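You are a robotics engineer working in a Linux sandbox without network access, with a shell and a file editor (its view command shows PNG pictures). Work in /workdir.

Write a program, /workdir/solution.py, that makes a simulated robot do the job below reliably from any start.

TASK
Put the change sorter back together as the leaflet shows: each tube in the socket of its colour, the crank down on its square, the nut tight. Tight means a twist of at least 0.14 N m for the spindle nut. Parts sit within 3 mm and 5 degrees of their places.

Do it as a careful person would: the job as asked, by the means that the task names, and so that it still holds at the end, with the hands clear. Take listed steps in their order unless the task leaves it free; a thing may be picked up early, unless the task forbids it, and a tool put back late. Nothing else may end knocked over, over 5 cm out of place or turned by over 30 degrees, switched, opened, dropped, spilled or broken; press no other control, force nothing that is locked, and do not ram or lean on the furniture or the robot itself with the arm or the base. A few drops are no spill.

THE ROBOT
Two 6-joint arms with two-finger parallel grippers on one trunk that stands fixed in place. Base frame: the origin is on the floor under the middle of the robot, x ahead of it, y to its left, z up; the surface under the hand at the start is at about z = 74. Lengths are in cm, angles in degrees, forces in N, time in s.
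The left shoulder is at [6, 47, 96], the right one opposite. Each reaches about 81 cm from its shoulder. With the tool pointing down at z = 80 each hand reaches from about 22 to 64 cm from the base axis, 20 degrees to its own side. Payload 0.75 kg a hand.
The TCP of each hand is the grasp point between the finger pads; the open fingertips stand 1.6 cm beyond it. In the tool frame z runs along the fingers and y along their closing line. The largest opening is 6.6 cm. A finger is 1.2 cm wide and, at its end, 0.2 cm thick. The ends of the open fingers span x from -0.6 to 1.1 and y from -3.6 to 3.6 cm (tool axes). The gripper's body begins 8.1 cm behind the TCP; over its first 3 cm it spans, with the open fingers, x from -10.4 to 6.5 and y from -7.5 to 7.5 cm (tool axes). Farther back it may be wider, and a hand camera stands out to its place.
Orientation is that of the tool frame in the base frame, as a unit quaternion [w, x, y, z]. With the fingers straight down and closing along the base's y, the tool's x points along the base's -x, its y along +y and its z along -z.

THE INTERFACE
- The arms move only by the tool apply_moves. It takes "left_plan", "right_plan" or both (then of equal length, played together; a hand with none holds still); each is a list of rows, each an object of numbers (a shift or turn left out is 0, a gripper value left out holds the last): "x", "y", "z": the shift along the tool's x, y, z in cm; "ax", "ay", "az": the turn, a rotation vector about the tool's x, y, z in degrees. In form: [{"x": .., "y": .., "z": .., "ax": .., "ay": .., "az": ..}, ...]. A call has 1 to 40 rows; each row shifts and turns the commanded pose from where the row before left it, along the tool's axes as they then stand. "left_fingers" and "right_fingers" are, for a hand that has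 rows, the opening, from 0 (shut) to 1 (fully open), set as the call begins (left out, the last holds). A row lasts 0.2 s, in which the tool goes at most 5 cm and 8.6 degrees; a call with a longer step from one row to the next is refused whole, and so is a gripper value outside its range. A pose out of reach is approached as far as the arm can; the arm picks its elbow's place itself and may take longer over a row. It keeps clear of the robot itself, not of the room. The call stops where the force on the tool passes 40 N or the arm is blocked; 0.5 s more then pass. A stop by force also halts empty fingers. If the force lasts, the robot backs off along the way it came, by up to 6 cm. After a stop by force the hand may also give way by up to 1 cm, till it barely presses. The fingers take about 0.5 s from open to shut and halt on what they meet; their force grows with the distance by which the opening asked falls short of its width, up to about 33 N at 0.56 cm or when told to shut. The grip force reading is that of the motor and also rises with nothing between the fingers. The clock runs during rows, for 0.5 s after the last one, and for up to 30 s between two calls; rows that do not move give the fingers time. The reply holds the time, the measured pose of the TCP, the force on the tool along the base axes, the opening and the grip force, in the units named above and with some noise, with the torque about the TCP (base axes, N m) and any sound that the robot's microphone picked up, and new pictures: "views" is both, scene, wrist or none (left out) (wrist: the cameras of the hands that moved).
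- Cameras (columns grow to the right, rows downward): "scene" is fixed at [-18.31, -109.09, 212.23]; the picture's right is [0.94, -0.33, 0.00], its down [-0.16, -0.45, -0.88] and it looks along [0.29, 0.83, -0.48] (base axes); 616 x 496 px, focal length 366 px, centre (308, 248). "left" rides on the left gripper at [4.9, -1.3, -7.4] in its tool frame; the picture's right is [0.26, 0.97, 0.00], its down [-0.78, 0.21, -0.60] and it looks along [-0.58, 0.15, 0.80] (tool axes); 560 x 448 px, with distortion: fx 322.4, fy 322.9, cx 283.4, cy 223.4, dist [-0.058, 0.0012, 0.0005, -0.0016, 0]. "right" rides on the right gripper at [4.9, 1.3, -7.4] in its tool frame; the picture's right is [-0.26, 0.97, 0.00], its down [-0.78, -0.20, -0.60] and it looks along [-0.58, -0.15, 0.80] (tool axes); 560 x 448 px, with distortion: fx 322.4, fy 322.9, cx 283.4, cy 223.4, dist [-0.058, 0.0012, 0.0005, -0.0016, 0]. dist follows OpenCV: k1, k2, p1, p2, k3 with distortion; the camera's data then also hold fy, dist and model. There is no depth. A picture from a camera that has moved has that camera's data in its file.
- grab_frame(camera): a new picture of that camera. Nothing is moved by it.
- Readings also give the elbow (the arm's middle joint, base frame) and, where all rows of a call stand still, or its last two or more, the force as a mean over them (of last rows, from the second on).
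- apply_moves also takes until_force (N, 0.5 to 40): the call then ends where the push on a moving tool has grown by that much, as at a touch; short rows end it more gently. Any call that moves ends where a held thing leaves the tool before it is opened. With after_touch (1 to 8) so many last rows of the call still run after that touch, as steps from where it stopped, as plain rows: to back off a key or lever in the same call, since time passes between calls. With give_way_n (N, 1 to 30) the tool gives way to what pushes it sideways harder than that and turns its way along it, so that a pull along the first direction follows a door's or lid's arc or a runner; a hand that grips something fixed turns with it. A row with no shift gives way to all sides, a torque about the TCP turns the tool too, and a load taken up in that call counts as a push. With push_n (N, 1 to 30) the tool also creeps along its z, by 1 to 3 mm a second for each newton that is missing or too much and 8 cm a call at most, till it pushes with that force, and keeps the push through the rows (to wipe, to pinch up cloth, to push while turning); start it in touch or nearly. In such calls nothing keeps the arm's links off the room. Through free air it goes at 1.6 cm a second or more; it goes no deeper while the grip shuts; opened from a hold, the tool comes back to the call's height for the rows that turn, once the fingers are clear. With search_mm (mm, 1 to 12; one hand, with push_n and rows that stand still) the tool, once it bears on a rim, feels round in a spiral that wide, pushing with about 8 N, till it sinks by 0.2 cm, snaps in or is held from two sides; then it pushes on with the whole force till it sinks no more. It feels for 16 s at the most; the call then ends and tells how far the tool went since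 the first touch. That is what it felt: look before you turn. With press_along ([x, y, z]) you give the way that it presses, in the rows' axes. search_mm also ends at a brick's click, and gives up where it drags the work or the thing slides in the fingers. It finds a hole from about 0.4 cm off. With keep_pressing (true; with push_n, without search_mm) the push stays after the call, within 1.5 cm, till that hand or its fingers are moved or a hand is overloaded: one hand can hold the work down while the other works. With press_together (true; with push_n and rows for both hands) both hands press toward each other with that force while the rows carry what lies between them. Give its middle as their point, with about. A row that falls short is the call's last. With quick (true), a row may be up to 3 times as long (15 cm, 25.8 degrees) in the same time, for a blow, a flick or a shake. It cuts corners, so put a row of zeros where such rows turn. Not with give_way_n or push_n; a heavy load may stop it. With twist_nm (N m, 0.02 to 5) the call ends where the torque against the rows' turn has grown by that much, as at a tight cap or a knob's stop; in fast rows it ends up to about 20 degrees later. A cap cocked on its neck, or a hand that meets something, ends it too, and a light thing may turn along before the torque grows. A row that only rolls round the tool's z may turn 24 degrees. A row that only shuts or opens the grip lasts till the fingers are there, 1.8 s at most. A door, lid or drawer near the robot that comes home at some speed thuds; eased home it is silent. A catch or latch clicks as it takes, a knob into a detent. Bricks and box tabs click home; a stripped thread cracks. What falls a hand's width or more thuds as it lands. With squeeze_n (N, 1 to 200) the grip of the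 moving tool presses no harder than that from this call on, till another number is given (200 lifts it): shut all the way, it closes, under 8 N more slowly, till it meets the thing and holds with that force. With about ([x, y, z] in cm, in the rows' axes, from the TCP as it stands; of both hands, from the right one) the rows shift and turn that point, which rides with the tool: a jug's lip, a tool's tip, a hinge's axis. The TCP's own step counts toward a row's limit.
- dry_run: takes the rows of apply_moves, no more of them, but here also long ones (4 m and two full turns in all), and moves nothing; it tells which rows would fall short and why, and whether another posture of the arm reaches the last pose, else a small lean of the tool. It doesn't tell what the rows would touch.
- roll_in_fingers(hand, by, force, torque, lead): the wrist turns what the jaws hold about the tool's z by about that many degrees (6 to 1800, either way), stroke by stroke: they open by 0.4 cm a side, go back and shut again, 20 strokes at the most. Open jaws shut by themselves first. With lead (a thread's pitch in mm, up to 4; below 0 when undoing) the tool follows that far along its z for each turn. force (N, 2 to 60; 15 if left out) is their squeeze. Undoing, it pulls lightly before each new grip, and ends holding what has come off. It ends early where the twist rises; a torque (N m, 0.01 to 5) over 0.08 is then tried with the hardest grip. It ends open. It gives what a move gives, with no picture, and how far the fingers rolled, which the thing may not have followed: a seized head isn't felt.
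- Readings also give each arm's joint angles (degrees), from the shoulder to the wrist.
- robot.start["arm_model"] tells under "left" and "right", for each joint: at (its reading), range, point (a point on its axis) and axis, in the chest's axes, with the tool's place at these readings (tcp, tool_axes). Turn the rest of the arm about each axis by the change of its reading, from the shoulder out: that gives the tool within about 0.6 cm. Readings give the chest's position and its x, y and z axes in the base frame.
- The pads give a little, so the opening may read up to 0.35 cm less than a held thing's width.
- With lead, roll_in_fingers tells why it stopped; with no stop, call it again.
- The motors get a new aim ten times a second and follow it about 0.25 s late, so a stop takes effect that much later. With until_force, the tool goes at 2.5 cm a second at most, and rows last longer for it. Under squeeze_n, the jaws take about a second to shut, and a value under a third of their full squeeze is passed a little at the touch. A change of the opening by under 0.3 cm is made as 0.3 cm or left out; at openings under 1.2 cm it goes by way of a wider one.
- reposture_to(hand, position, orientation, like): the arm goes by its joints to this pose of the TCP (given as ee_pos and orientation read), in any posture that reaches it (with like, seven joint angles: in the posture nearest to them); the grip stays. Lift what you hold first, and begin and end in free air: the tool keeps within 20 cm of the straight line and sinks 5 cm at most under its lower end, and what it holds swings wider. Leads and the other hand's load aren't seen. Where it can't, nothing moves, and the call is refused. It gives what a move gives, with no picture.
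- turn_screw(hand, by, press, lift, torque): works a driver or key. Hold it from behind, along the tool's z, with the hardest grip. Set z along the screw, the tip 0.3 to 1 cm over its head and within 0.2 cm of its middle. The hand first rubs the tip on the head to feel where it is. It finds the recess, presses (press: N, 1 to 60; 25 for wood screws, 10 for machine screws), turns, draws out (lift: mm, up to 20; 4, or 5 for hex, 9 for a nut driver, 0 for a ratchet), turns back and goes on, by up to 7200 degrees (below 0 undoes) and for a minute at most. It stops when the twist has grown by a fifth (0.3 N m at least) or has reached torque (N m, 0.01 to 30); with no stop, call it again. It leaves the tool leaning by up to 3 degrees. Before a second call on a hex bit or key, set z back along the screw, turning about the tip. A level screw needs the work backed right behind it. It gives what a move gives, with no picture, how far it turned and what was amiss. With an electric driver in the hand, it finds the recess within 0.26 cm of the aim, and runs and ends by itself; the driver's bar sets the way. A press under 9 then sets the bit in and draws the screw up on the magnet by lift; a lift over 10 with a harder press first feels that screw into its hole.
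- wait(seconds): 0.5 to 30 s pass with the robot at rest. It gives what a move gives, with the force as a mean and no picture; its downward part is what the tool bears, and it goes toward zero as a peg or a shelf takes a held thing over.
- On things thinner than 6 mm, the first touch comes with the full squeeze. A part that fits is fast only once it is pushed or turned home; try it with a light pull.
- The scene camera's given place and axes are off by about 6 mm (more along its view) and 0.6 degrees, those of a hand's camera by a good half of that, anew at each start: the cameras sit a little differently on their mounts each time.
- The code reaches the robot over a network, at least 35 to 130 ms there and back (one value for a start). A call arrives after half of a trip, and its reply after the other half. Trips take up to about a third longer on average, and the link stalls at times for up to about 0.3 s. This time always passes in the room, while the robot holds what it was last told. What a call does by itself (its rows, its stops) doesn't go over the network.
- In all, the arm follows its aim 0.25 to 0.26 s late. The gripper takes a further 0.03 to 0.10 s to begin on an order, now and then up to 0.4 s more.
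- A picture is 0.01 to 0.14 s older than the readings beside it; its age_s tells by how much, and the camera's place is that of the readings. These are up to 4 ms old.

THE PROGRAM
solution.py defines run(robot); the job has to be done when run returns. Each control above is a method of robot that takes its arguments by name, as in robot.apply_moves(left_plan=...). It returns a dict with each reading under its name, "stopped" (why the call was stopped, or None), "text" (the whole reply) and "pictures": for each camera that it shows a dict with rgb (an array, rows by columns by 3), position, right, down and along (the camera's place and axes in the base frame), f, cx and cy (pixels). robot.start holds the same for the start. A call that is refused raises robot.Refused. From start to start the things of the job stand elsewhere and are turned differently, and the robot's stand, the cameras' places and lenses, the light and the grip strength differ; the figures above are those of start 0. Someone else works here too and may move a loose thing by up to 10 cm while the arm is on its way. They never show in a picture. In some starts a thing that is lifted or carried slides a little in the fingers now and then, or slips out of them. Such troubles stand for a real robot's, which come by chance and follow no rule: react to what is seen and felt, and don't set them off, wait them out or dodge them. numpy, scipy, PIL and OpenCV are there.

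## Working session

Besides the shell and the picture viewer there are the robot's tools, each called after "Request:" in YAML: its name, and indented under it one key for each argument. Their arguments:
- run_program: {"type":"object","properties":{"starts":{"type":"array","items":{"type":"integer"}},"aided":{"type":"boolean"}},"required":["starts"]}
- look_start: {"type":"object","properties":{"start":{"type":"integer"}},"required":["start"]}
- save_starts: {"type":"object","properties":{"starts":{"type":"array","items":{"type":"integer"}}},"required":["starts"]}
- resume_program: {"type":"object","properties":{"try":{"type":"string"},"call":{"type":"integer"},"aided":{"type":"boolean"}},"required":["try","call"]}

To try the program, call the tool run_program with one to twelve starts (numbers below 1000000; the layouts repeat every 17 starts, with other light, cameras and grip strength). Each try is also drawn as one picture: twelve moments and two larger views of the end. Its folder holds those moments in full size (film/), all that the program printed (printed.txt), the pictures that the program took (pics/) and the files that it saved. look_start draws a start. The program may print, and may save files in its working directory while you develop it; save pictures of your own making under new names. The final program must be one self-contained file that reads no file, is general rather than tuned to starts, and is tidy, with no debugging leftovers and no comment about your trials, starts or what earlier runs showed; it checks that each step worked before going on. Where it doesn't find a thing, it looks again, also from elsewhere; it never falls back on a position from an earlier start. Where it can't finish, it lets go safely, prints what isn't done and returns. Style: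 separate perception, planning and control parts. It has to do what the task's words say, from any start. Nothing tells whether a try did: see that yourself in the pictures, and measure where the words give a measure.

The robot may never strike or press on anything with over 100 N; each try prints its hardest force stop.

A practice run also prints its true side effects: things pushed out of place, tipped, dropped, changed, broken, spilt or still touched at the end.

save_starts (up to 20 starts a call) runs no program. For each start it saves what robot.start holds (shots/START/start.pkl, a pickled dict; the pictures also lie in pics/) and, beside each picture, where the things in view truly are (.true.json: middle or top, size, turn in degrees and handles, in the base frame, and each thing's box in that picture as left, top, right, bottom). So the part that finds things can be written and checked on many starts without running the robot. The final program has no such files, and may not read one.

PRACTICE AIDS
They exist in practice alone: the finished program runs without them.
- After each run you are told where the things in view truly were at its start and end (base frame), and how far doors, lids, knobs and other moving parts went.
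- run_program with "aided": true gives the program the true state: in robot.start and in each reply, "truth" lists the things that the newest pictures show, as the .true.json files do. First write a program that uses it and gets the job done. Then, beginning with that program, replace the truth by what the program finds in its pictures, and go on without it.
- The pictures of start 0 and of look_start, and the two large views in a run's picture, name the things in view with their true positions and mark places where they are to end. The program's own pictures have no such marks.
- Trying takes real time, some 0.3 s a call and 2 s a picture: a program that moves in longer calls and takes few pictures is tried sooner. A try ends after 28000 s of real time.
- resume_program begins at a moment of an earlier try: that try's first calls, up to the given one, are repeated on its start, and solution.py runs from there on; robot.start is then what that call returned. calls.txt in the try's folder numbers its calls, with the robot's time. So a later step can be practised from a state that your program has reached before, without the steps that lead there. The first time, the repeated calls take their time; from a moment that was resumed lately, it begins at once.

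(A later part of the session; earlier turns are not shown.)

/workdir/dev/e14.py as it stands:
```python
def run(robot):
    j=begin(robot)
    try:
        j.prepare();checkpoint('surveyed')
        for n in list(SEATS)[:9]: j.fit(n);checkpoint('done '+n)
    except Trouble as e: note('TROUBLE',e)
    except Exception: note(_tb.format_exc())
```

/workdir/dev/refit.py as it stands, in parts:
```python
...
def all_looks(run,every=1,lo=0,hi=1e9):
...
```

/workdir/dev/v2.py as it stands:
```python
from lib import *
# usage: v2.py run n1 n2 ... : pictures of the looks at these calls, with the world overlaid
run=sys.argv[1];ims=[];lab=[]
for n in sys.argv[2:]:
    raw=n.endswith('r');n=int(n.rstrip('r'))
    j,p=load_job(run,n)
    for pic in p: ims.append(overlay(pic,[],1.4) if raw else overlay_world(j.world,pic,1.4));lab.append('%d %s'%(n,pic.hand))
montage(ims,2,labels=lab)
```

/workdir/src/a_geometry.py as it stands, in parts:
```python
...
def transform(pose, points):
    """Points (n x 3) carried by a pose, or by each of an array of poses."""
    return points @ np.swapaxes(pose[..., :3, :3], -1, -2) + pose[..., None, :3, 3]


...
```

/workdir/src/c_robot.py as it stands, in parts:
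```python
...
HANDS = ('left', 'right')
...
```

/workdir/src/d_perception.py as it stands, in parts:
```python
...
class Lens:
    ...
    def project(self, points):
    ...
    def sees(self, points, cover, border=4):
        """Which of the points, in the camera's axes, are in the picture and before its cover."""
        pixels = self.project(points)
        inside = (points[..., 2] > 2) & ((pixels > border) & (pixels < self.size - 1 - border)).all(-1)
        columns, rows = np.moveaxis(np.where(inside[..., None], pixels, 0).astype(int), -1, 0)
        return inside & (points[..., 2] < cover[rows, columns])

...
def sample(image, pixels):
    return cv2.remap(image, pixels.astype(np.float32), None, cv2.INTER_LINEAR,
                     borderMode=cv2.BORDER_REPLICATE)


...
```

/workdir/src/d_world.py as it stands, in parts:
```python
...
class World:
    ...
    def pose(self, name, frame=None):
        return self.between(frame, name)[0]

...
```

```bash
cd /workdir && cut -c1-150 runs/024_start37/log.txt | grep -v "aimed\|CHECK\|deliv" | sed -n 1,110p
```

```text
 17   46 pick quarter tube right 2.01 lean 20 tip 0 base
 24   62 grip quarter tube 2.81 2.91 [0.07 0.00 0.05 | -0.0 0.1 0.0]
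 34   83 landed quarter tube 0 [-0.06 0.06 0.16 | 0.4 -0.9 0.1] -0.83
 36   86 home quarter tube 0 [-0.08 0.06 0.06 | 0.4 0.1 -0.0] 0.08
 39   92 released quarter tube [-0.11 0.01 0.01 | 0.1 -0.1 -0.0] True
 39   92 pick dime tube left 0.63 lean 0 tip 0 base
 45  106 grip dime tube 2.12 2.27 [-0.03 -0.00 0.03 | 0.0 -0.1 0.0]
 56  141 landed dime tube 0 [-0.11 -0.15 0.14 | -0.1 -1.2 -0.1] -0.86
 58  143 home dime tube 0 [-0.02 -0.11 0.00 | -0.0 -0.8 0.1] 0.02
 61  149 released dime tube [0.01 0.05 0.00 | -0.2 0.1 0.1] True
 61  149 pick nickel tube left 2.76 lean 25 tip 0 base
 67  164 grip nickel tube 2.50 2.60 [-0.06 -0.00 0.00 | 0.0 0.1 -0.0]
 78  199 landed nickel tube 0 [0.36 0.02 0.04 | -0.2 1.1 -0.1] -0.96
 80  202 home nickel tube 0 [0.22 -0.05 0.00 | 0.0 0.8 0.2] 0.02
 83  208 released nickel tube [0.20 -0.04 0.05 | 0.1 -1.1 0.2] True
 83  208 pick penny tube left 3.94 lean 10 tip 0 base
 89  221 grip penny tube 2.29 2.38 [-0.08 -0.00 -0.01 | 0.0 -0.1 -0.0]
 99  245 landed penny tube 0 [-0.11 0.07 0.12 | 0.3 -1.8 -0.2] -0.87
101  248 home penny tube 0 [-0.09 0.01 0.07 | -0.1 0.0 -0.1] 0.07
104  254 released penny tube [-0.13 -0.01 0.10 | 0.0 0.4 -0.1] True
104  254 pick shield left 1.25 lean 0 tip 0 base
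110  268 grip shield 0.31 0.40 [-0.05 0.00 -0.05 | -0.0 -0.0 -0.0]
119  291 landed shield 0 [0.04 0.12 7.15 | 0.1 0.0 -0.1] -0.61
121  294 lower shield [0.10 -0.00 5.04 | -0.1 -0.5 0.1]
123  297 lower shield [0.09 0.05 3.03 | -0.0 -0.4 0.0]
125  301 home shield 0 [0.11 0.07 0.69 | 0.3 -0.2 0.0] 0.71
128  306 released shield [0.10 -0.55 -0.06 | -4.1 1.3 -0.2] False
128  306 pick shield left 7.87 lean 0 tip 12 base
137  334 grip shield 0.34 0.40 [0.51 -0.00 1.33 | 0.0 0.8 -0.0]
139  336 trouble the left arm was stopped (stopped in row 7 (left hand): the held thing left the tool; the commanded pose is now the measured one)
140  337 lose shield
197  507 trouble not found: shield
255  676 trouble not found: shield
313  851 trouble not found: shield
371 1021 trouble not found: shield
429 1196 trouble not found: shield
487 1366 trouble not found: shield
545 1532 trouble not found: shield
547 1534 TROUBLE the shield is not in its place
```

```bash
cd /workdir && cut -c1-150 runs/024_start42/log.txt | grep -v "aimed\|CHECK\|deliv" | sed -n 1,120p
```

```text
 17   42 pick quarter tube left 6.30 lean 45 tip 0 base
 23   54 grip quarter tube 2.79 2.91 [0.01 -0.00 0.03 | 0.0 0.2 0.0]
 33   77 landed quarter tube 0 [-0.08 -0.04 0.03 | -0.1 -1.6 -0.1] -0.95
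 35   79 home quarter tube 0 [-0.11 -0.03 0.01 | -0.1 0.1 0.2] 0.01
 38   84 released quarter tube [-0.03 -0.03 -0.01 | 0.1 0.0 0.2] True
 38   84 pick dime tube left 6.90 lean 40 tip 0 base
 40   91 trouble the dime tube is not where it was
 42   93 lose dime tube
 98  257 trouble not found: dime tube
105  270 pick dime tube left 6.90 lean 40 tip 0 base
107  277 trouble the dime tube is not where it was
109  278 lose dime tube
165  433 trouble not found: dime tube
174  456 pick dime tube left 6.90 lean 40 tip 0 base
176  465 trouble the dime tube is not where it was
178  466 lose dime tube
234  616 trouble not found: dime tube
292  774 trouble not found: dime tube
341  919 pick dime tube left 6.90 lean 40 tip 0 base
347  931 grip dime tube 2.13 2.27 [-0.03 0.00 -0.02 | 0.0 -0.0 0.0]
357  959 landed dime tube 0 [-0.14 0.04 -0.01 | 0.0 0.5 0.1] -1.03
359  962 home dime tube 0 [-0.10 0.02 -0.00 | -0.1 0.1 0.4] 0.00
362  967 released dime tube [-0.07 0.02 0.01 | 0.0 0.3 0.4] True
362  967 pick nickel tube left 2.97 lean 35 tip 0 base
368  980 grip nickel tube 2.45 2.60 [0.12 0.00 0.02 | -0.0 0.2 -0.0]
378 1002 landed nickel tube 0 [0.07 0.02 0.13 | 0.2 1.2 -0.1] -0.87
380 1005 home nickel tube 0 [0.06 0.05 0.04 | 0.2 0.3 0.2] 0.05
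383 1010 released nickel tube [0.11 0.02 0.01 | -0.2 -0.1 0.2] True
383 1010 pick penny tube left 4.92 lean 25 tip 0 base
389 1025 grip penny tube 2.22 2.38 [-0.07 0.00 0.05 | -0.0 -0.1 -0.0]
398 1044 landed penny tube 0 [-0.11 0.00 0.09 | 0.0 -1.5 -0.2] -0.91
400 1047 home penny tube 0 [-0.06 -0.00 0.06 | -0.1 -0.3 -0.0] 0.07
403 1052 released penny tube [-0.05 0.01 0.01 | -0.0 0.4 -0.0] True
403 1052 pick shield left 15.71 lean 45 tip 24 base
410 1068 grip shield 0.30 0.40 [-0.06 0.00 0.03 | -0.0 -0.2 -0.0]
420 1091 landed shield 0 [0.08 -0.23 6.43 | -0.5 -0.1 -0.2] -1.32
422 1094 lower shield [0.02 -0.09 4.27 | -0.0 0.1 -0.1]
424 1098 lower shield [-0.13 -0.08 1.78 | -0.3 0.8 0.2]
426 1101 home shield 0 [-0.10 -0.12 0.55 | -0.5 -0.2 -0.1] 0.58
429 1106 released shield [-0.10 -0.10 0.21 | 0.2 -0.3 -0.2] True
429 1106 pick rail right 1.85 lean 10 tip 0 base
437 1122 grip rail 0.32 0.36 [-0.16 0.00 0.07 | 0.0 -0.1 0.0]
447 1150 landed rail 0 [0.07 -0.07 0.20 | -0.3 -0.1 0.1] -1.02
449 1153 home rail 0 [-0.04 0.01 0.06 | 0.0 0.1 -0.3] 0.08
452 1159 released rail [-0.00 -0.01 0.06 | -0.7 0.1 -0.4] True
452 1159 pick bowl right 1.91 lean 30 tip 0 base
459 1173 grip bowl 0.32 0.34 [-0.08 -0.00 0.04 | 0.0 -0.1 -0.0]
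468 1193 landed bowl 0 [0.22 0.00 5.94 | -0.1 -0.8 -0.1] -1.22
470 1196 lower bowl [-0.19 0.16 3.95 | 0.8 1.0 -0.2]
472 1199 lower bowl [-0.11 0.20 1.81 | 1.3 1.2 -0.1]
476 1206 landed bowl 0 [-0.15 0.21 0.49 | 5.3 4.9 0.2] 0.85
478 1208 trouble the right hand cannot reach far enough
485 1221 home bowl 0 [-0.07 0.02 0.07 | 0.3 0.4 0.0] 0.15
488 1225 released bowl [0.09 0.04 -0.00 | 0.0 -0.0 0.0] False
488 1225 pick bowl right 1.87 lean 30 tip 0 base
494 1235 grip bowl 0.21 0.34 [-0.00 0.00 0.01 | -0.0 -0.0 -0.0]
503 1253 landed bowl 0 [0.07 0.05 6.09 | -0.2 -0.6 -0.2] -1.08
505 1256 lower bowl [-0.05 0.07 3.82 | 0.1 -0.0 0.2]
507 1259 lower bowl [-0.12 0.03 1.77 | 0.1 0.1 0.3]
510 1264 landed bowl 0 [-0.09 0.11 0.61 | 0.4 0.2 0.1] -0.01
516 1272 landed bowl 1 [-0.10 0.01 0.59 | 4.6 2.4 0.1] 0.65
521 1280 landed bowl 2 [-0.11 0.11 0.88 | 1.7 0.8 0.3] 0.46
527 1288 landed bowl 3 [-0.16 0.13 0.74 | 2.7 1.4 0.3] 0.50
532 1295 landed bowl 4 [-0.00 0.10 0.81 | 1.0 0.5 -0.0] 0.27
538 1304 landed bowl 5 [-0.06 0.01 0.52 | 3.8 2.1 -0.7] 0.47
544 1312 landed bowl 6 [-0.11 0.12 0.66 | 2.1 1.1 1.0] 0.31
549 1319 landed bowl 7 [-0.09 0.16 0.48 | 3.6 1.5 -1.9] 0.34
555 1328 landed bowl 8 [-0.13 0.11 0.65 | 0.9 0.4 0.8] 0.10
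557 1330 trouble the bowl does not go in
559 1332 lose bowl
564 1349 lose base
615 1490 trouble not found: base, quarter tube, dime tube, nickel tube, penny tube, shield, rail, bowl
673 1653 trouble not found: base, quarter tube, dime tube, nickel tube, penny tube, shield, rail, bowl
731 1810 trouble not found: base, quarter tube, dime tube, nickel tube, penny tube, shield, rail, bowl
789 1973 trouble not found: base, quarter tube, dime tube, nickel tube, penny tube, shield, rail, bowl
847 2138 trouble not found: base, quarter tube, dime tube, nickel tube, penny tube, shield, rail, bowl
905 2295 trouble not found: base, quarter tube, dime tube, nickel tube, penny tube, shield, rail, bowl
907 2296 TROUBLE the bowl is not in its place
```

```bash
cd /workdir; sed -n 1,22p runs/024_start42/looks.txt | cut -c1-260; cd dev; python3 v2.py 024_start42 40r 40 45r 47r
```

```text
  3 
  6 l:shie 0.96/0.74/1.00
  8 l:base 0.20/0.54/0.97 l:stan 0.19/0.43/0.91 l:quar 0.41/0.77/1.00 l:nick 0.23/0.88/1.00 l:shie 0.19/0.52/1.00
 10 l:base 0.49/0.63/0.98 l:stan 0.85/0.54/0.99 l:quar 1.00/0.68/0.99 l:dime 1.00/0.75/1.00 l:nick 1.00/0.86/0.99 l:penn 1.00/0.58/1.00 l:shie 0.96/0.75/0.99 l:rail 0.90/0.60/1.00
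 13 r:base 0.79/0.77/0.95 r:rail 0.45/0.77/0.99 r:nut 1.00/0.79/0.99 r:cran 1.00/0.84/1.00
 15 r:base 0.58/0.69/0.86 r:bowl 1.00/0.86/0.99 r:rail 0.51/0.69/0.99 r:cran 1.00/0.70/1.00
 17 r:base 0.15/0.79/1.00 r:bowl 0.69/0.79/0.97 r:disc 0.92/0.84/0.97 r:rail 0.85/0.71/0.99 r:nut 1.00/0.82/1.00 r:cran 1.00/0.80/1.00
 19 l:base 0.34/0.52/0.85 l:stan 0.72/0.66/0.75 l:quar 0.88/0.71/0.95 l:shie 0.77/0.76/1.00
 21 l:base 0.22/0.42/0.90 l:stan 0.61/0.64/0.67 l:quar 0.85/0.67/0.96 l:shie 0.70/0.79/1.00
 25 l:base 0.21/0.39/0.85! l:stan 0.57/0.55/0.52 l:quar 0.75/0.69/0.90 l:shie 0.33/0.71/0.94
 28 l:bowl 0.35/0.65/0.01! l:disc 0.60/0.72/1.00 l:quar 0.76/0.69/0.89 r:base 0.84/0.71/0.91 r:quar 0.71/0.83/0.98 r:dime 0.49/0.95/1.00 r:rail 0.64/0.60/1.00 r:cran 0.14/0.87/0.99
 33 l:base 0.14/0.74/0.80 l:disc 0.56/0.78/1.00 l:quar 0.76/0.72/0.76 l:nut 1.00/0.63/0.96 r:base 0.66/0.67/0.80 r:quar 0.63/0.80/1.00 r:rail 0.64/0.63/1.00 r:cran 0.13/0.89/0.99
 35 l:base 0.13/0.74/0.80 l:bowl 0.14/0.75/0.04! l:disc 0.47/0.80/1.00 l:quar 0.76/0.72/0.72 l:nut 1.00/0.69/0.98 r:base 0.65/0.66/0.78 r:quar 0.61/0.82/1.00 r:rail 0.64/0.65/0.98 r:cran 0.13/0.87/0.99
 38 l:base 0.26/0.74/0.81 l:bowl 0.56/0.70/0.68 l:disc 1.00/0.77/1.00 l:quar 0.84/0.82/0.87 l:nut 1.00/0.70/0.95 r:base 0.82/0.70/0.90 r:quar 0.68/0.88/0.98 r:dime 0.32/0.96/1.00 r:rail 0.64/0.64/0.97 r:cran 0.13/0.88/1.00
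 40 l:base 0.23/0.57/0.81 l:dime 0.89/0.83/0.40! l:nick 0.73/0.83/1.00 l:rail 0.89/0.61/0.91 l:nut 0.48/0.71/0.98 l:cran 1.00/0.54/0.99
 45 l:base 0.33/0.53/0.88 l:nick 1.00/0.64/1.00 l:penn 1.00/0.67/0.99 l:rail 0.67/0.50/0.97
 47 l:base 0.36/0.68/0.92 l:stan 1.00/0.55/0.55 l:quar 0.42/0.83/1.00 l:shie 0.85/0.79/1.00 l:rail 1.00/0.52/0.97 l:cran 1.00/0.65/1.00
 49 l:nick 1.00/0.67/1.00 l:penn 1.00/0.61/0.90 l:rail 0.28/0.65/1.00
 52 r:bowl 0.99/0.84/0.99 r:disc 1.00/0.83/0.98 r:rail 1.00/0.75/0.99 r:nut 1.00/0.75/0.98 r:cran 1.00/0.83/1.00
 54 r:base 0.74/0.76/0.95 r:bowl 0.89/0.84/0.98 r:disc 1.00/0.81/0.96 r:quar 0.71/0.89/0.99 r:nut 0.90/0.76/1.00
 56 r:base 0.39/0.66/0.96 r:bowl 1.00/0.79/0.95 r:disc 0.14/0.85/1.00 r:quar 0.16/0.63/0.99 r:rail 0.66/0.85/1.00 r:nut 1.00/0.78/1.00 r:cran 1.00/0.77/1.00
 59 l:stan 0.42/0.58/0.77 l:nick 1.00/0.80/1.00 l:penn 1.00/0.65/0.83 l:shie 0.43/0.81/1.00 l:rail 0.33/0.62/0.90
```

View /workdir/v/a.png

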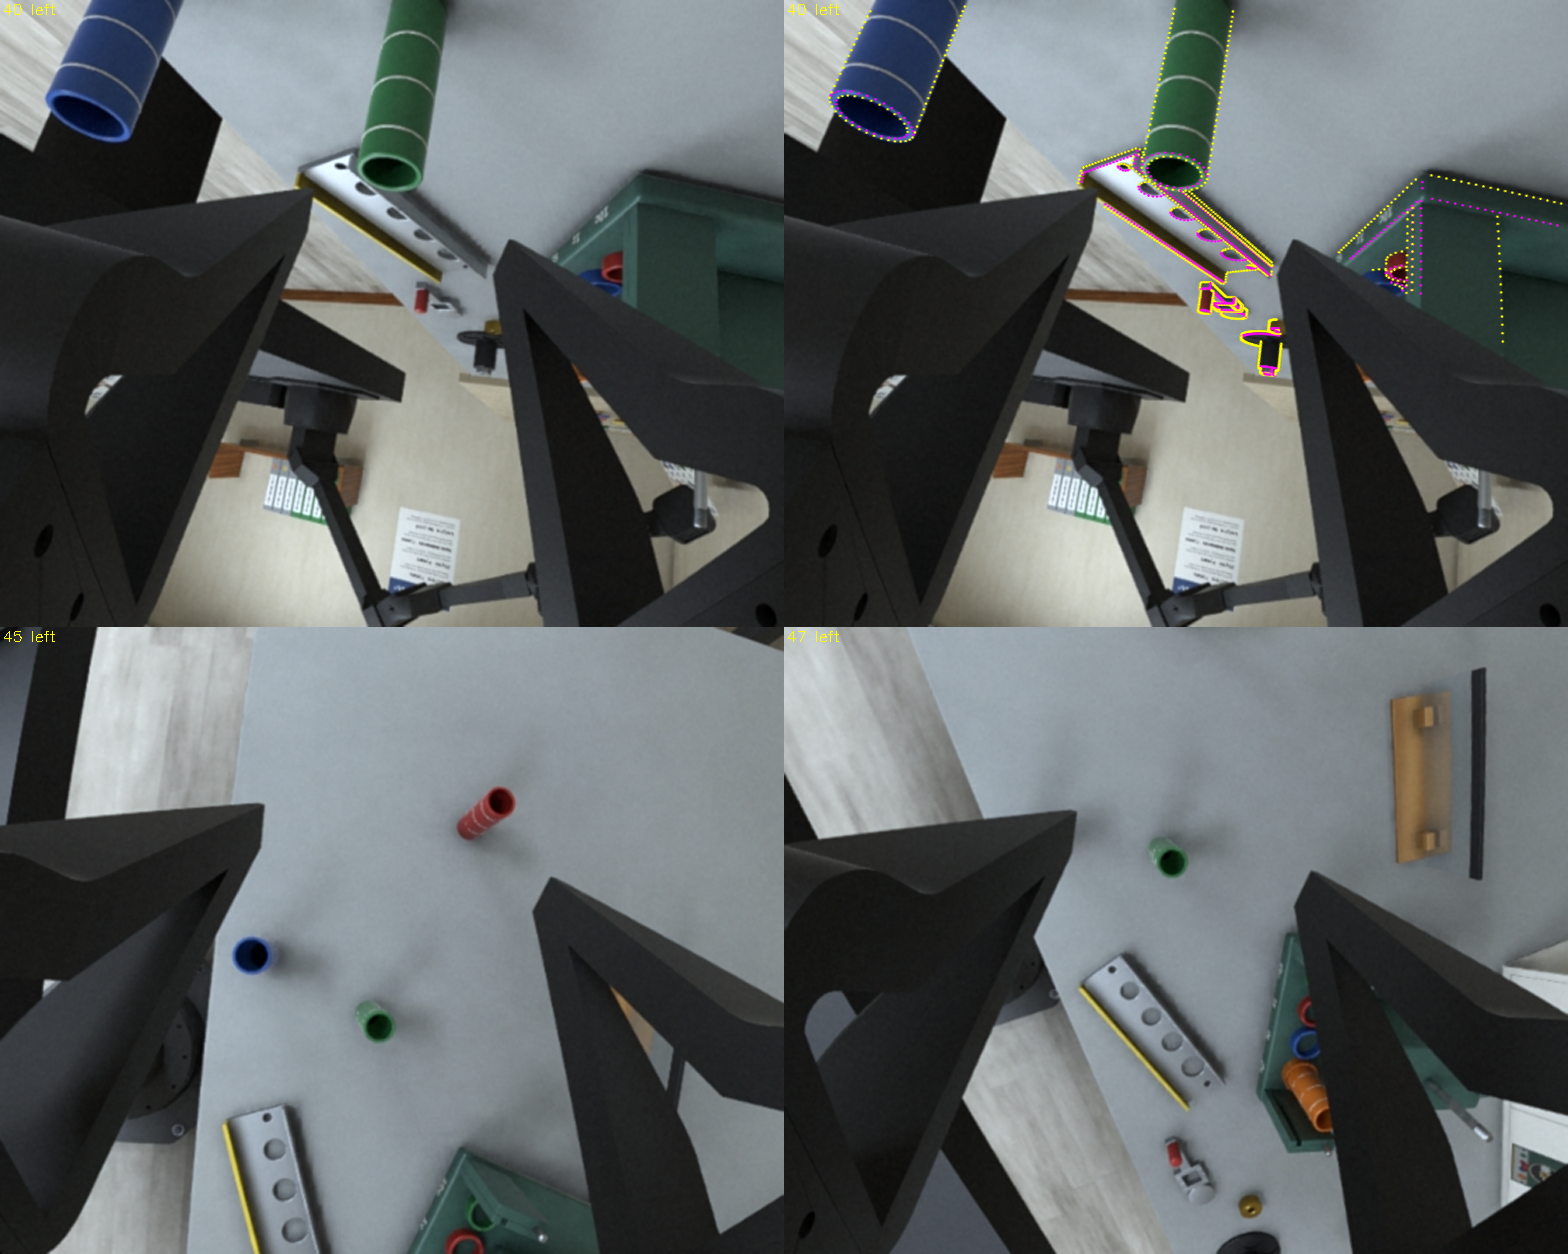

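```bash
cd /workdir/dev && cat > w1.py <<'EOF'
from refit import *
for run in sys.argv[1:]:
    print(run);out={h:[] for h in HANDS}
    for n,j,pics in all_looks(run,1,0,130):
        w=j.world
        for p in pics:
            g=np.array([(x,y,0) for x in np.arange(28,68,1.5) for y in np.arange(-45,45,1.5)],float)
            P=transform(w.pose('table',p.hand+' camera'),g);ok=p.lens.sees(P,p.cover,10)
            if ok.sum()>30:
                c=np.median(sample(p.image,p.lens.project(P[ok])[None])[0],0);out[p.hand].append((n,ok.sum(),c))
    for h in HANDS:
        print(h,'greys',np.array(j.bench.vision.greys[h]).astype(int).tolist())
        print('  ',' '.join('%d:%.2f/%.2f/%.2f'%(n,c[1],c[0]/c[1],c[2]/c[1]) for n,k,c in out[h][:22]))
EOF
python3 w1.py 024_start42 024_start39 024_start37
```

```text
024_start42
left greys [[121, 120, 118], [134, 133, 132], [138, 140, 140], [143, 143, 142], [130, 124, 120], [133, 126, 122], [116, 105, 100]]
   3:0.98/0.99/1.02 6:0.98/1.01/1.00 8:1.02/0.99/1.01 10:1.06/1.01/1.00 19:0.68/1.04/0.91 21:0.68/1.00/0.94 25:0.43/0.72/0.90 28:0.86/1.11/0.97 33:0.36/1.23/0.64 35:0.36/1.17/0.67 38:0.67/1.14/0.90 40:1.04/0.96/1.00 45:1.09/0.94/1.03 47:1.03/0.94/1.03 49:1.14/0.94/1.04 59:1.16/0.94/1.04 61:1.15/0.94/1.03 63:1.06/0.94/1.03 73:1.10/0.94/1.04 75:1.23/0.94/1.04 77:1.08/0.96/1.03 87:1.04/0.93/1.04
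right greys [[133, 132, 130], [138, 137, 134], [134, 133, 130], [139, 137, 134], [118, 105, 97], [97, 94, 85], [98, 95, 86]]
   3:0.98/1.00/0.99 13:0.99/1.00/1.00 15:1.00/1.00/1.00 17:1.00/1.00/1.00 28:0.60/1.52/0.80 33:0.49/0.79/0.91 35:0.49/0.80/0.91 38:0.92/1.01/0.99 52:1.08/1.00/0.99 54:1.06/1.01/0.99 56:1.01/1.01/0.99 66:1.06/1.00/0.99 68:1.01/1.00/0.99 70:0.98/1.00/1.00 80:0.78/1.04/0.96 82:1.02/1.01/0.99 84:1.03/1.00/1.00 119:1.09/1.00/1.00 121:1.05/1.00/0.99 123:1.06/1.00/1.00
024_start39
left greys [[138, 131, 119], [158, 150, 139], [150, 143, 132], [144, 138, 127], [170, 151, 136], [166, 146, 133], [165, 150, 137]]
   3:0.95/1.01/1.01 6:1.00/1.00/1.00 8:1.01/1.00/1.00 10:1.00/1.01/1.00 19:1.18/0.98/1.04 28:0.76/1.21/0.98 33:0.41/1.30/0.71 35:0.38/1.28/0.72 38:0.76/1.05/0.85 40:0.59/0.76/0.92 42:0.54/0.81/0.92 48:0.62/0.75/0.92 52:0.67/0.97/0.94 56:0.47/0.86/0.91 58:0.53/0.91/0.93 61:0.66/1.01/0.93 75:0.57/0.87/0.98 79:0.63/0.91/0.99 81:0.58/0.91/0.97 84:0.57/0.90/1.00 96:0.60/0.85/0.95 101:0.54/0.86/0.94
right greys [[121, 116, 108], [131, 127, 119], [119, 115, 107], [122, 118, 110], [91, 83, 77], [66, 64, 60], [71, 68, 64]]
   3:0.96/1.00/0.99 13:0.95/1.01/0.99 15:0.92/1.00/1.00 17:0.95/1.00/0.99 28:0.76/0.99/0.99 33:0.56/0.99/0.99 35:0.62/1.00/0.98 38:0.70/1.01/0.99 52:0.86/1.05/0.98 56:0.83/1.05/0.97 58:0.78/1.04/0.97 61:0.86/1.05/0.98 63:0.82/1.00/1.00 65:0.80/1.01/1.00 71:0.83/1.00/1.00 75:0.96/1.01/1.00 79:0.55/0.79/0.93 81:0.50/0.79/0.91 84:0.64/1.09/1.03 86:0.91/1.05/0.96 88:0.73/1.08/0.86 94:0.79/1.11/1.00
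024_start37
left greys [[171, 157, 136], [166, 153, 133], [178, 163, 142], [161, 147, 128], [153, 136, 114], [129, 115, 97], [123, 109, 92]]
   3:0.88/1.02/1.00 6:0.93/1.02/1.00 8:0.94/1.02/1.00 10:0.92/1.03/1.00 29:0.79/1.02/0.91 34:0.65/0.99/0.91 36:0.61/1.00/0.90 39:0.74/1.12/0.91 41:0.94/0.99/1.01 43:0.95/0.99/1.01 47:1.00/0.98/1.01 51:0.93/0.99/0.97 56:0.65/0.87/0.89 58:0.58/0.88/0.90 61:0.88/1.00/0.96 73:0.81/1.00/1.01 78:0.36/0.74/0.84 80:0.38/0.76/0.84 83:0.55/0.81/0.89 85:1.15/1.01/1.02 87:1.19/0.99/1.01 91:0.93/1.00/0.98
right greys [[171, 166, 148], [163, 157, 140], [168, 159, 140], [162, 158, 141], [155, 144, 126], [151, 136, 116], [167, 144, 122]]
   3:0.96/1.00/0.99 13:0.99/0.99/1.00 15:0.99/0.97/1.01 17:0.98/1.00/1.00 19:0.80/1.05/0.90 21:0.76/1.04/0.89 26:0.79/1.07/0.77 29:0.58/1.30/0.87 34:0.48/0.81/0.89 36:0.39/0.83/0.91 39:0.61/0.90/0.91 51:0.71/1.06/0.85 56:0.70/1.11/0.90 58:0.63/1.09/0.89 61:0.63/1.03/0.86 73:0.53/0.98/0.98 78:0.54/0.85/0.90 80:0.56/0.86/0.90 83:0.61/1.04/0.91 94:0.81/1.05/0.94 99:0.81/1.02/0.96 101:0.78/1.03/0.98
```

```bash
cd /workdir && grep -E "^ *(7[0-9]|8[0-3]) " runs/024_start37/looks.txt | cut -c1-250; grep -E "^ *(7[0-9]|8[0-3]) " runs/024_start37/log.txt; cd dev; python3 v2.py 024_start37 73 78 83
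```

```text
 73 l:base 0.16/0.66/0.77 l:bowl 0.87/0.68/0.92 l:disc 0.21/0.92/1.00 l:quar 0.34/0.86/0.68 l:nick 0.90/0.70/0.98 r:base 0.81/0.63/0.69 r:stan 0.38/0.64/0.88 r:quar 0.65/0.68/0.89 r:dime 0.67/0.81/0.99 r:nick 0.54/0.85/0.96 r:penn 1.00/0.77/0.97 r:sh
 78 l:base 0.34/0.73/0.73 l:quar 0.21/0.77/0.89 l:dime 0.43/0.70/0.98 l:nick 0.78/0.58/0.76 r:base 0.66/0.57/0.64 r:stan 0.38/0.65/0.80 r:quar 0.65/0.79/0.97 r:dime 0.23/0.73/0.79 r:nick 0.51/0.57/0.21! r:shie 0.80/0.76/0.87 r:rail 0.54/0.57/0.95 r:c
 80 l:base 0.35/0.74/0.76 l:quar 0.21/0.78/0.89 l:dime 0.43/0.71/0.97 l:nick 0.77/0.64/0.77 r:base 0.63/0.59/0.62 r:stan 0.38/0.67/0.84 r:quar 0.65/0.78/0.98 r:dime 0.15/0.70/0.83 r:nick 0.47/0.59/0.22! r:shie 0.81/0.75/0.85 r:rail 0.47/0.66/0.93 r:c
 83 l:base 0.54/0.67/0.87 l:bowl 0.46/0.62/0.96 l:quar 0.57/0.77/0.93 l:dime 0.86/0.62/1.00 l:nick 0.84/0.80/0.72 r:base 0.75/0.61/0.68 r:stan 0.38/0.67/0.87 r:quar 0.65/0.73/0.94 r:dime 0.67/0.78/0.98 r:nick 0.70/0.66/0.48! r:penn 0.71/0.81/0.98 r:s
 74  193 CHECKPOINT hover nickel tube
 76  196 aimed nickel tube [-0.14 0.02 1.46 | 1.2 5.8 0.3]
 78  199 landed nickel tube 0 [0.36 0.02 0.04 | -0.2 1.1 -0.1] -0.96
 80  202 home nickel tube 0 [0.22 -0.05 0.00 | 0.0 0.8 0.2] 0.02
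 83  208 released nickel tube [0.20 -0.04 0.05 | 0.1 -1.1 0.2] True
 83  208 CHECKPOINT done nickel tube
 83  208 pick penny tube left 3.94 lean 10 tip 0 base
```

View /workdir/v/a.png

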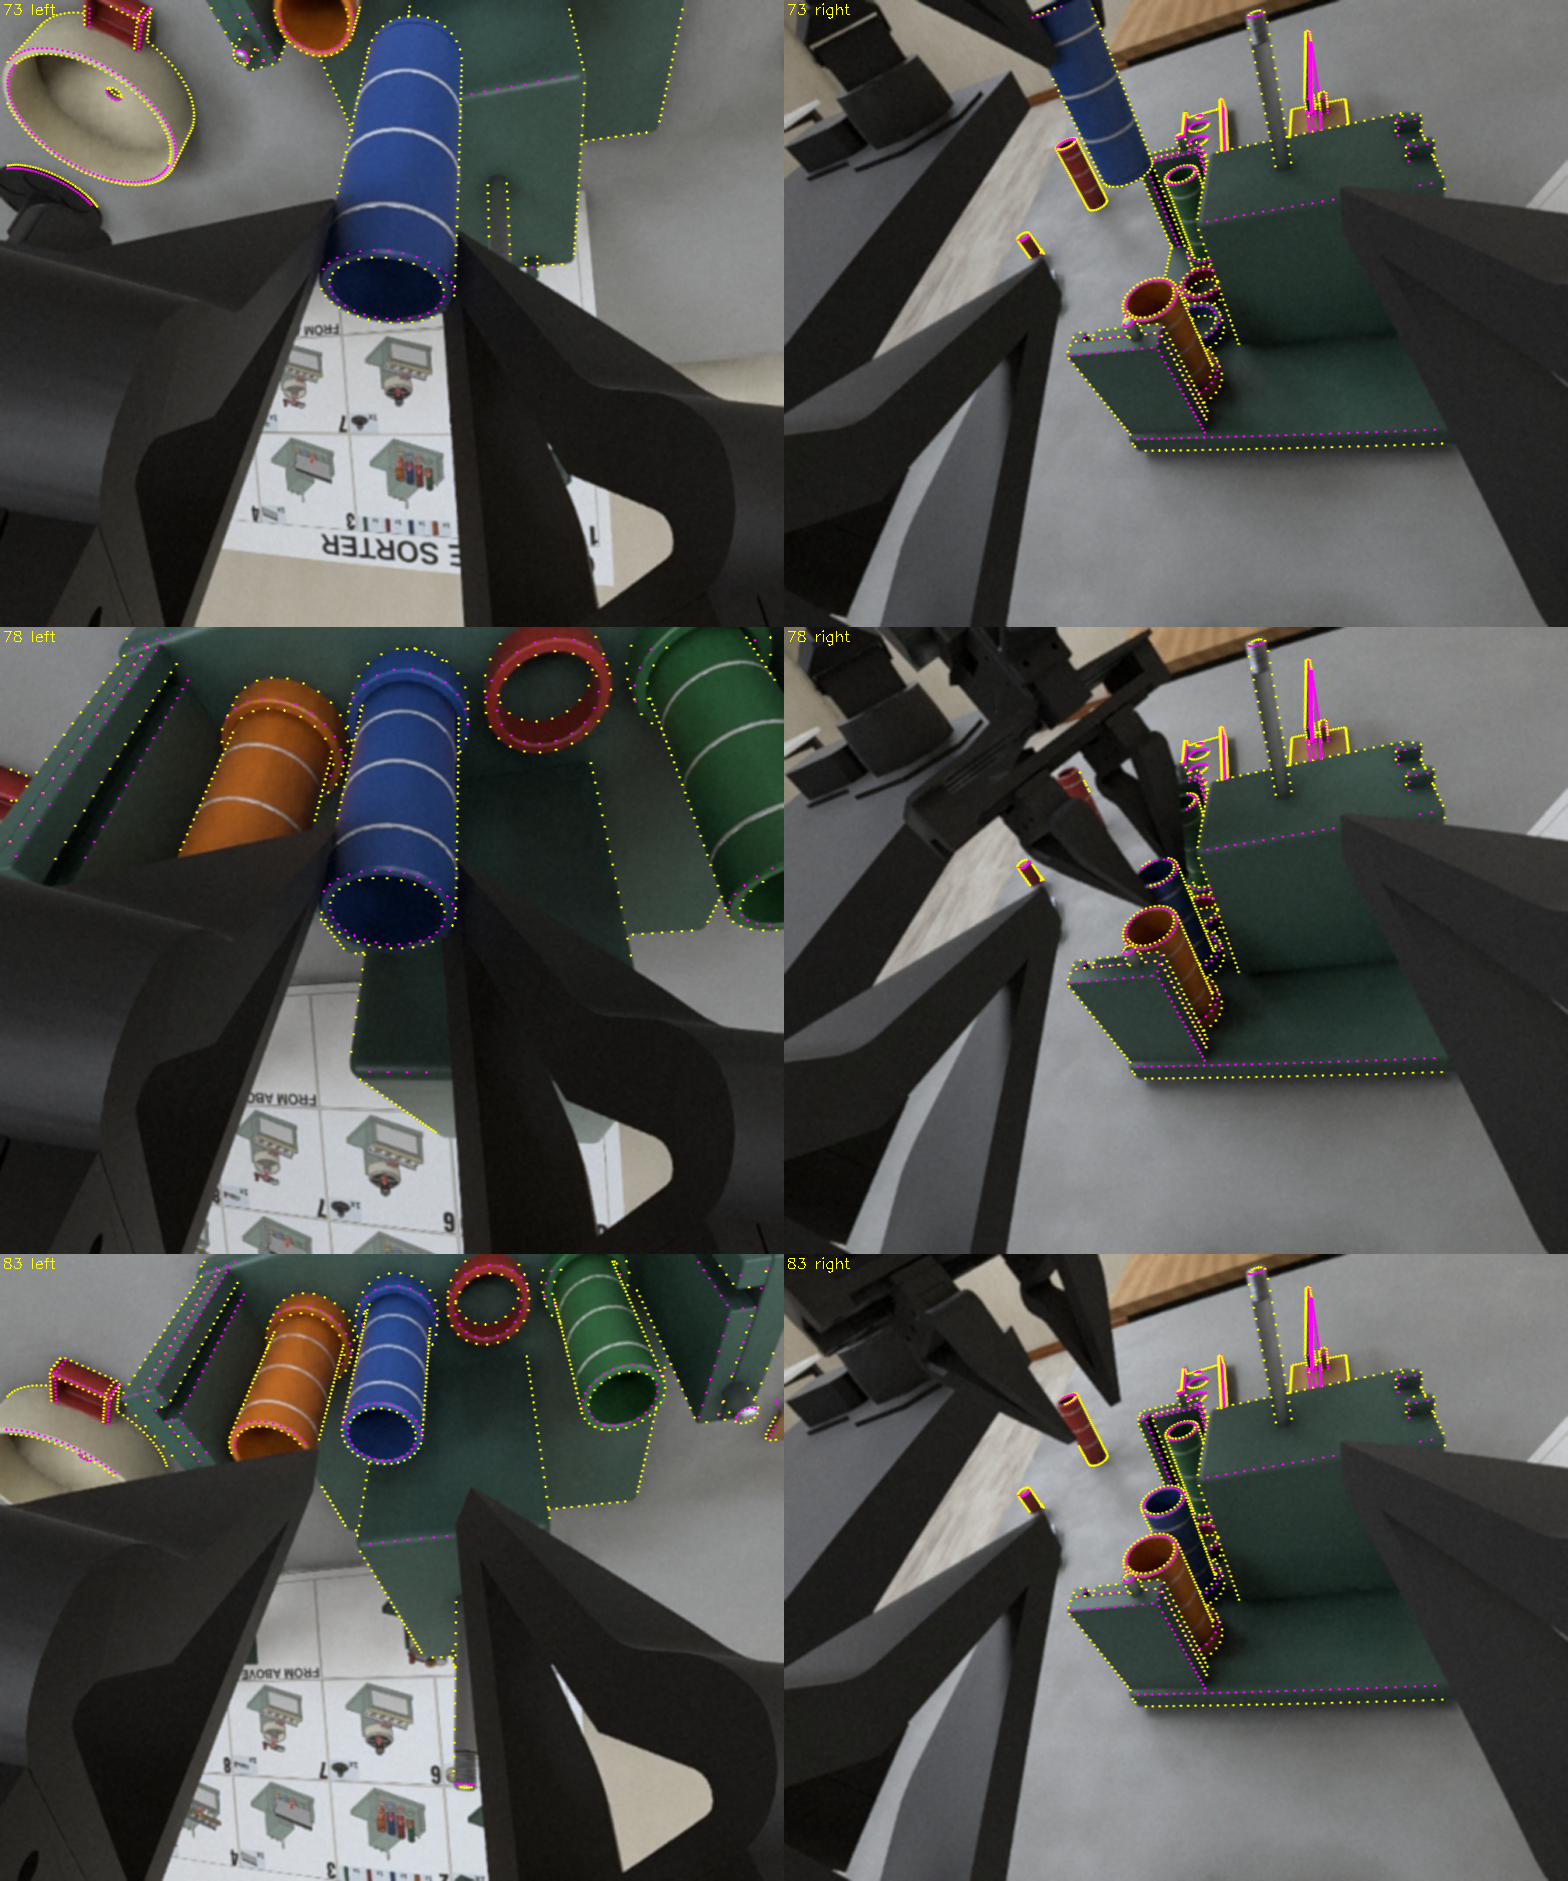

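```bash
cd /workdir && grep -E "^ *(4[67][0-9]|5[0-6][0-9]) " runs/024_start42/log.txt | cut -c1-120 | head -48;  grep -E "^ *(507|510|516|527|555|564) " runs/024_start42/looks.txt | cut -c1-330; cd dev; python3 v2.py 024_start42 507 510r 516
```

```text
461 1176 delivery bowl base 0.55
465 1189 CHECKPOINT hover bowl
466 1190 aimed bowl [-0.07 0.06 7.79 | 0.1 0.1 0.1]
468 1193 landed bowl 0 [0.22 0.00 5.94 | -0.1 -0.8 -0.1] -1.22
470 1196 lower bowl [-0.19 0.16 3.95 | 0.8 1.0 -0.2]
472 1199 lower bowl [-0.11 0.20 1.81 | 1.3 1.2 -0.1]
474 1202 aimed bowl [-0.11 0.18 1.17 | 0.1 0.3 -0.2]
476 1206 landed bowl 0 [-0.15 0.21 0.49 | 5.3 4.9 0.2] 0.85
478 1208 trouble the right hand cannot reach far enough
501 1250 aimed bowl [-0.00 0.01 7.71 | -0.0 -0.0 0.0]
503 1253 landed bowl 0 [0.07 0.05 6.09 | -0.2 -0.6 -0.2] -1.08
505 1256 lower bowl [-0.05 0.07 3.82 | 0.1 -0.0 0.2]
507 1259 lower bowl [-0.12 0.03 1.77 | 0.1 0.1 0.3]
508 1261 aimed bowl [-0.03 0.01 1.23 | 0.0 0.0 0.2]
510 1264 landed bowl 0 [-0.09 0.11 0.61 | 0.4 0.2 0.1] -0.01
514 1269 aimed bowl [-0.01 0.10 1.40 | 0.1 0.3 -0.5]
516 1272 landed bowl 1 [-0.10 0.01 0.59 | 4.6 2.4 0.1] 0.65
519 1277 aimed bowl [-0.01 -0.05 1.15 | 0.0 -0.1 -0.1]
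521 1280 landed bowl 2 [-0.11 0.11 0.88 | 1.7 0.8 0.3] 0.46
525 1285 aimed bowl [-0.14 0.08 1.05 | 0.1 -0.1 0.4]
527 1288 landed bowl 3 [-0.16 0.13 0.74 | 2.7 1.4 0.3] 0.50
530 1292 aimed bowl [0.08 -0.03 1.12 | -0.1 -0.1 0.4]
532 1295 landed bowl 4 [-0.00 0.10 0.81 | 1.0 0.5 -0.0] 0.27
536 1300 aimed bowl [-0.06 0.02 1.31 | 0.1 0.2 -0.9]
538 1304 landed bowl 5 [-0.06 0.01 0.52 | 3.8 2.1 -0.7] 0.47
542 1309 aimed bowl [-0.04 -0.07 0.89 | -0.2 -0.4 1.0]
544 1312 landed bowl 6 [-0.11 0.12 0.66 | 2.1 1.1 1.0] 0.31
547 1316 aimed bowl [-0.04 0.04 1.22 | -0.2 -0.2 -2.0]
549 1319 landed bowl 7 [-0.09 0.16 0.48 | 3.6 1.5 -1.9] 0.34
553 1325 aimed bowl [-0.14 0.07 0.89 | 0.0 -0.2 1.1]
555 1328 landed bowl 8 [-0.13 0.11 0.65 | 0.9 0.4 0.8] 0.10
557 1330 trouble the bowl does not go in
559 1332 lose bowl
564 1349 lose base
507 l:base 0.38/0.59/0.89 l:bowl 0.62/0.71/0.21! l:disc 0.82/0.78/0.96 l:rail 0.41/0.80/0.96 l:nut 0.85/0.73/0.94 l:cran 0.22/0.75/1.00 r:bowl 0.20/0.42/0.73!
510 l:base 0.37/0.60/0.91 l:bowl 0.57/0.72/0.20! l:disc 0.68/0.85/0.99 l:rail 0.41/0.80/0.97 l:nut 0.85/0.75/0.95 l:cran 0.22/0.75/1.00 r:bowl 0.19/0.41/0.69!
516 l:base 0.37/0.62/0.89 l:bowl 0.56/0.74/0.20! l:disc 0.70/0.88/0.97 l:rail 0.41/0.79/0.98 l:nut 0.85/0.76/0.95 l:cran 0.22/0.76/1.00 r:bowl 0.18/0.55/0.58
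527 l:base 0.37/0.62/0.90 l:bowl 0.58/0.74/0.24! l:disc 1.00/0.80/0.96 l:rail 0.41/0.80/0.94 l:nut 0.84/0.75/0.93 l:cran 0.22/0.75/1.00 r:bowl 0.16/0.66/0.80
555 l:base 0.37/0.61/0.89 l:bowl 0.59/0.73/0.18! l:disc 1.00/0.77/0.99 l:rail 0.41/0.80/0.98 l:nut 0.84/0.75/0.95 l:cran 0.22/0.76/1.00 r:bowl 0.14/0.69/0.81
564 r:base 0.56/0.50/0.34! r:disc 1.00/0.78/0.77 r:quar 0.12/0.85/0.24! r:dime 0.17/0.04/0.00! r:rail 0.76/0.47/0.98 r:nut 1.00/0.79/1.00 r:cran 0.40/0.74/0.60
```

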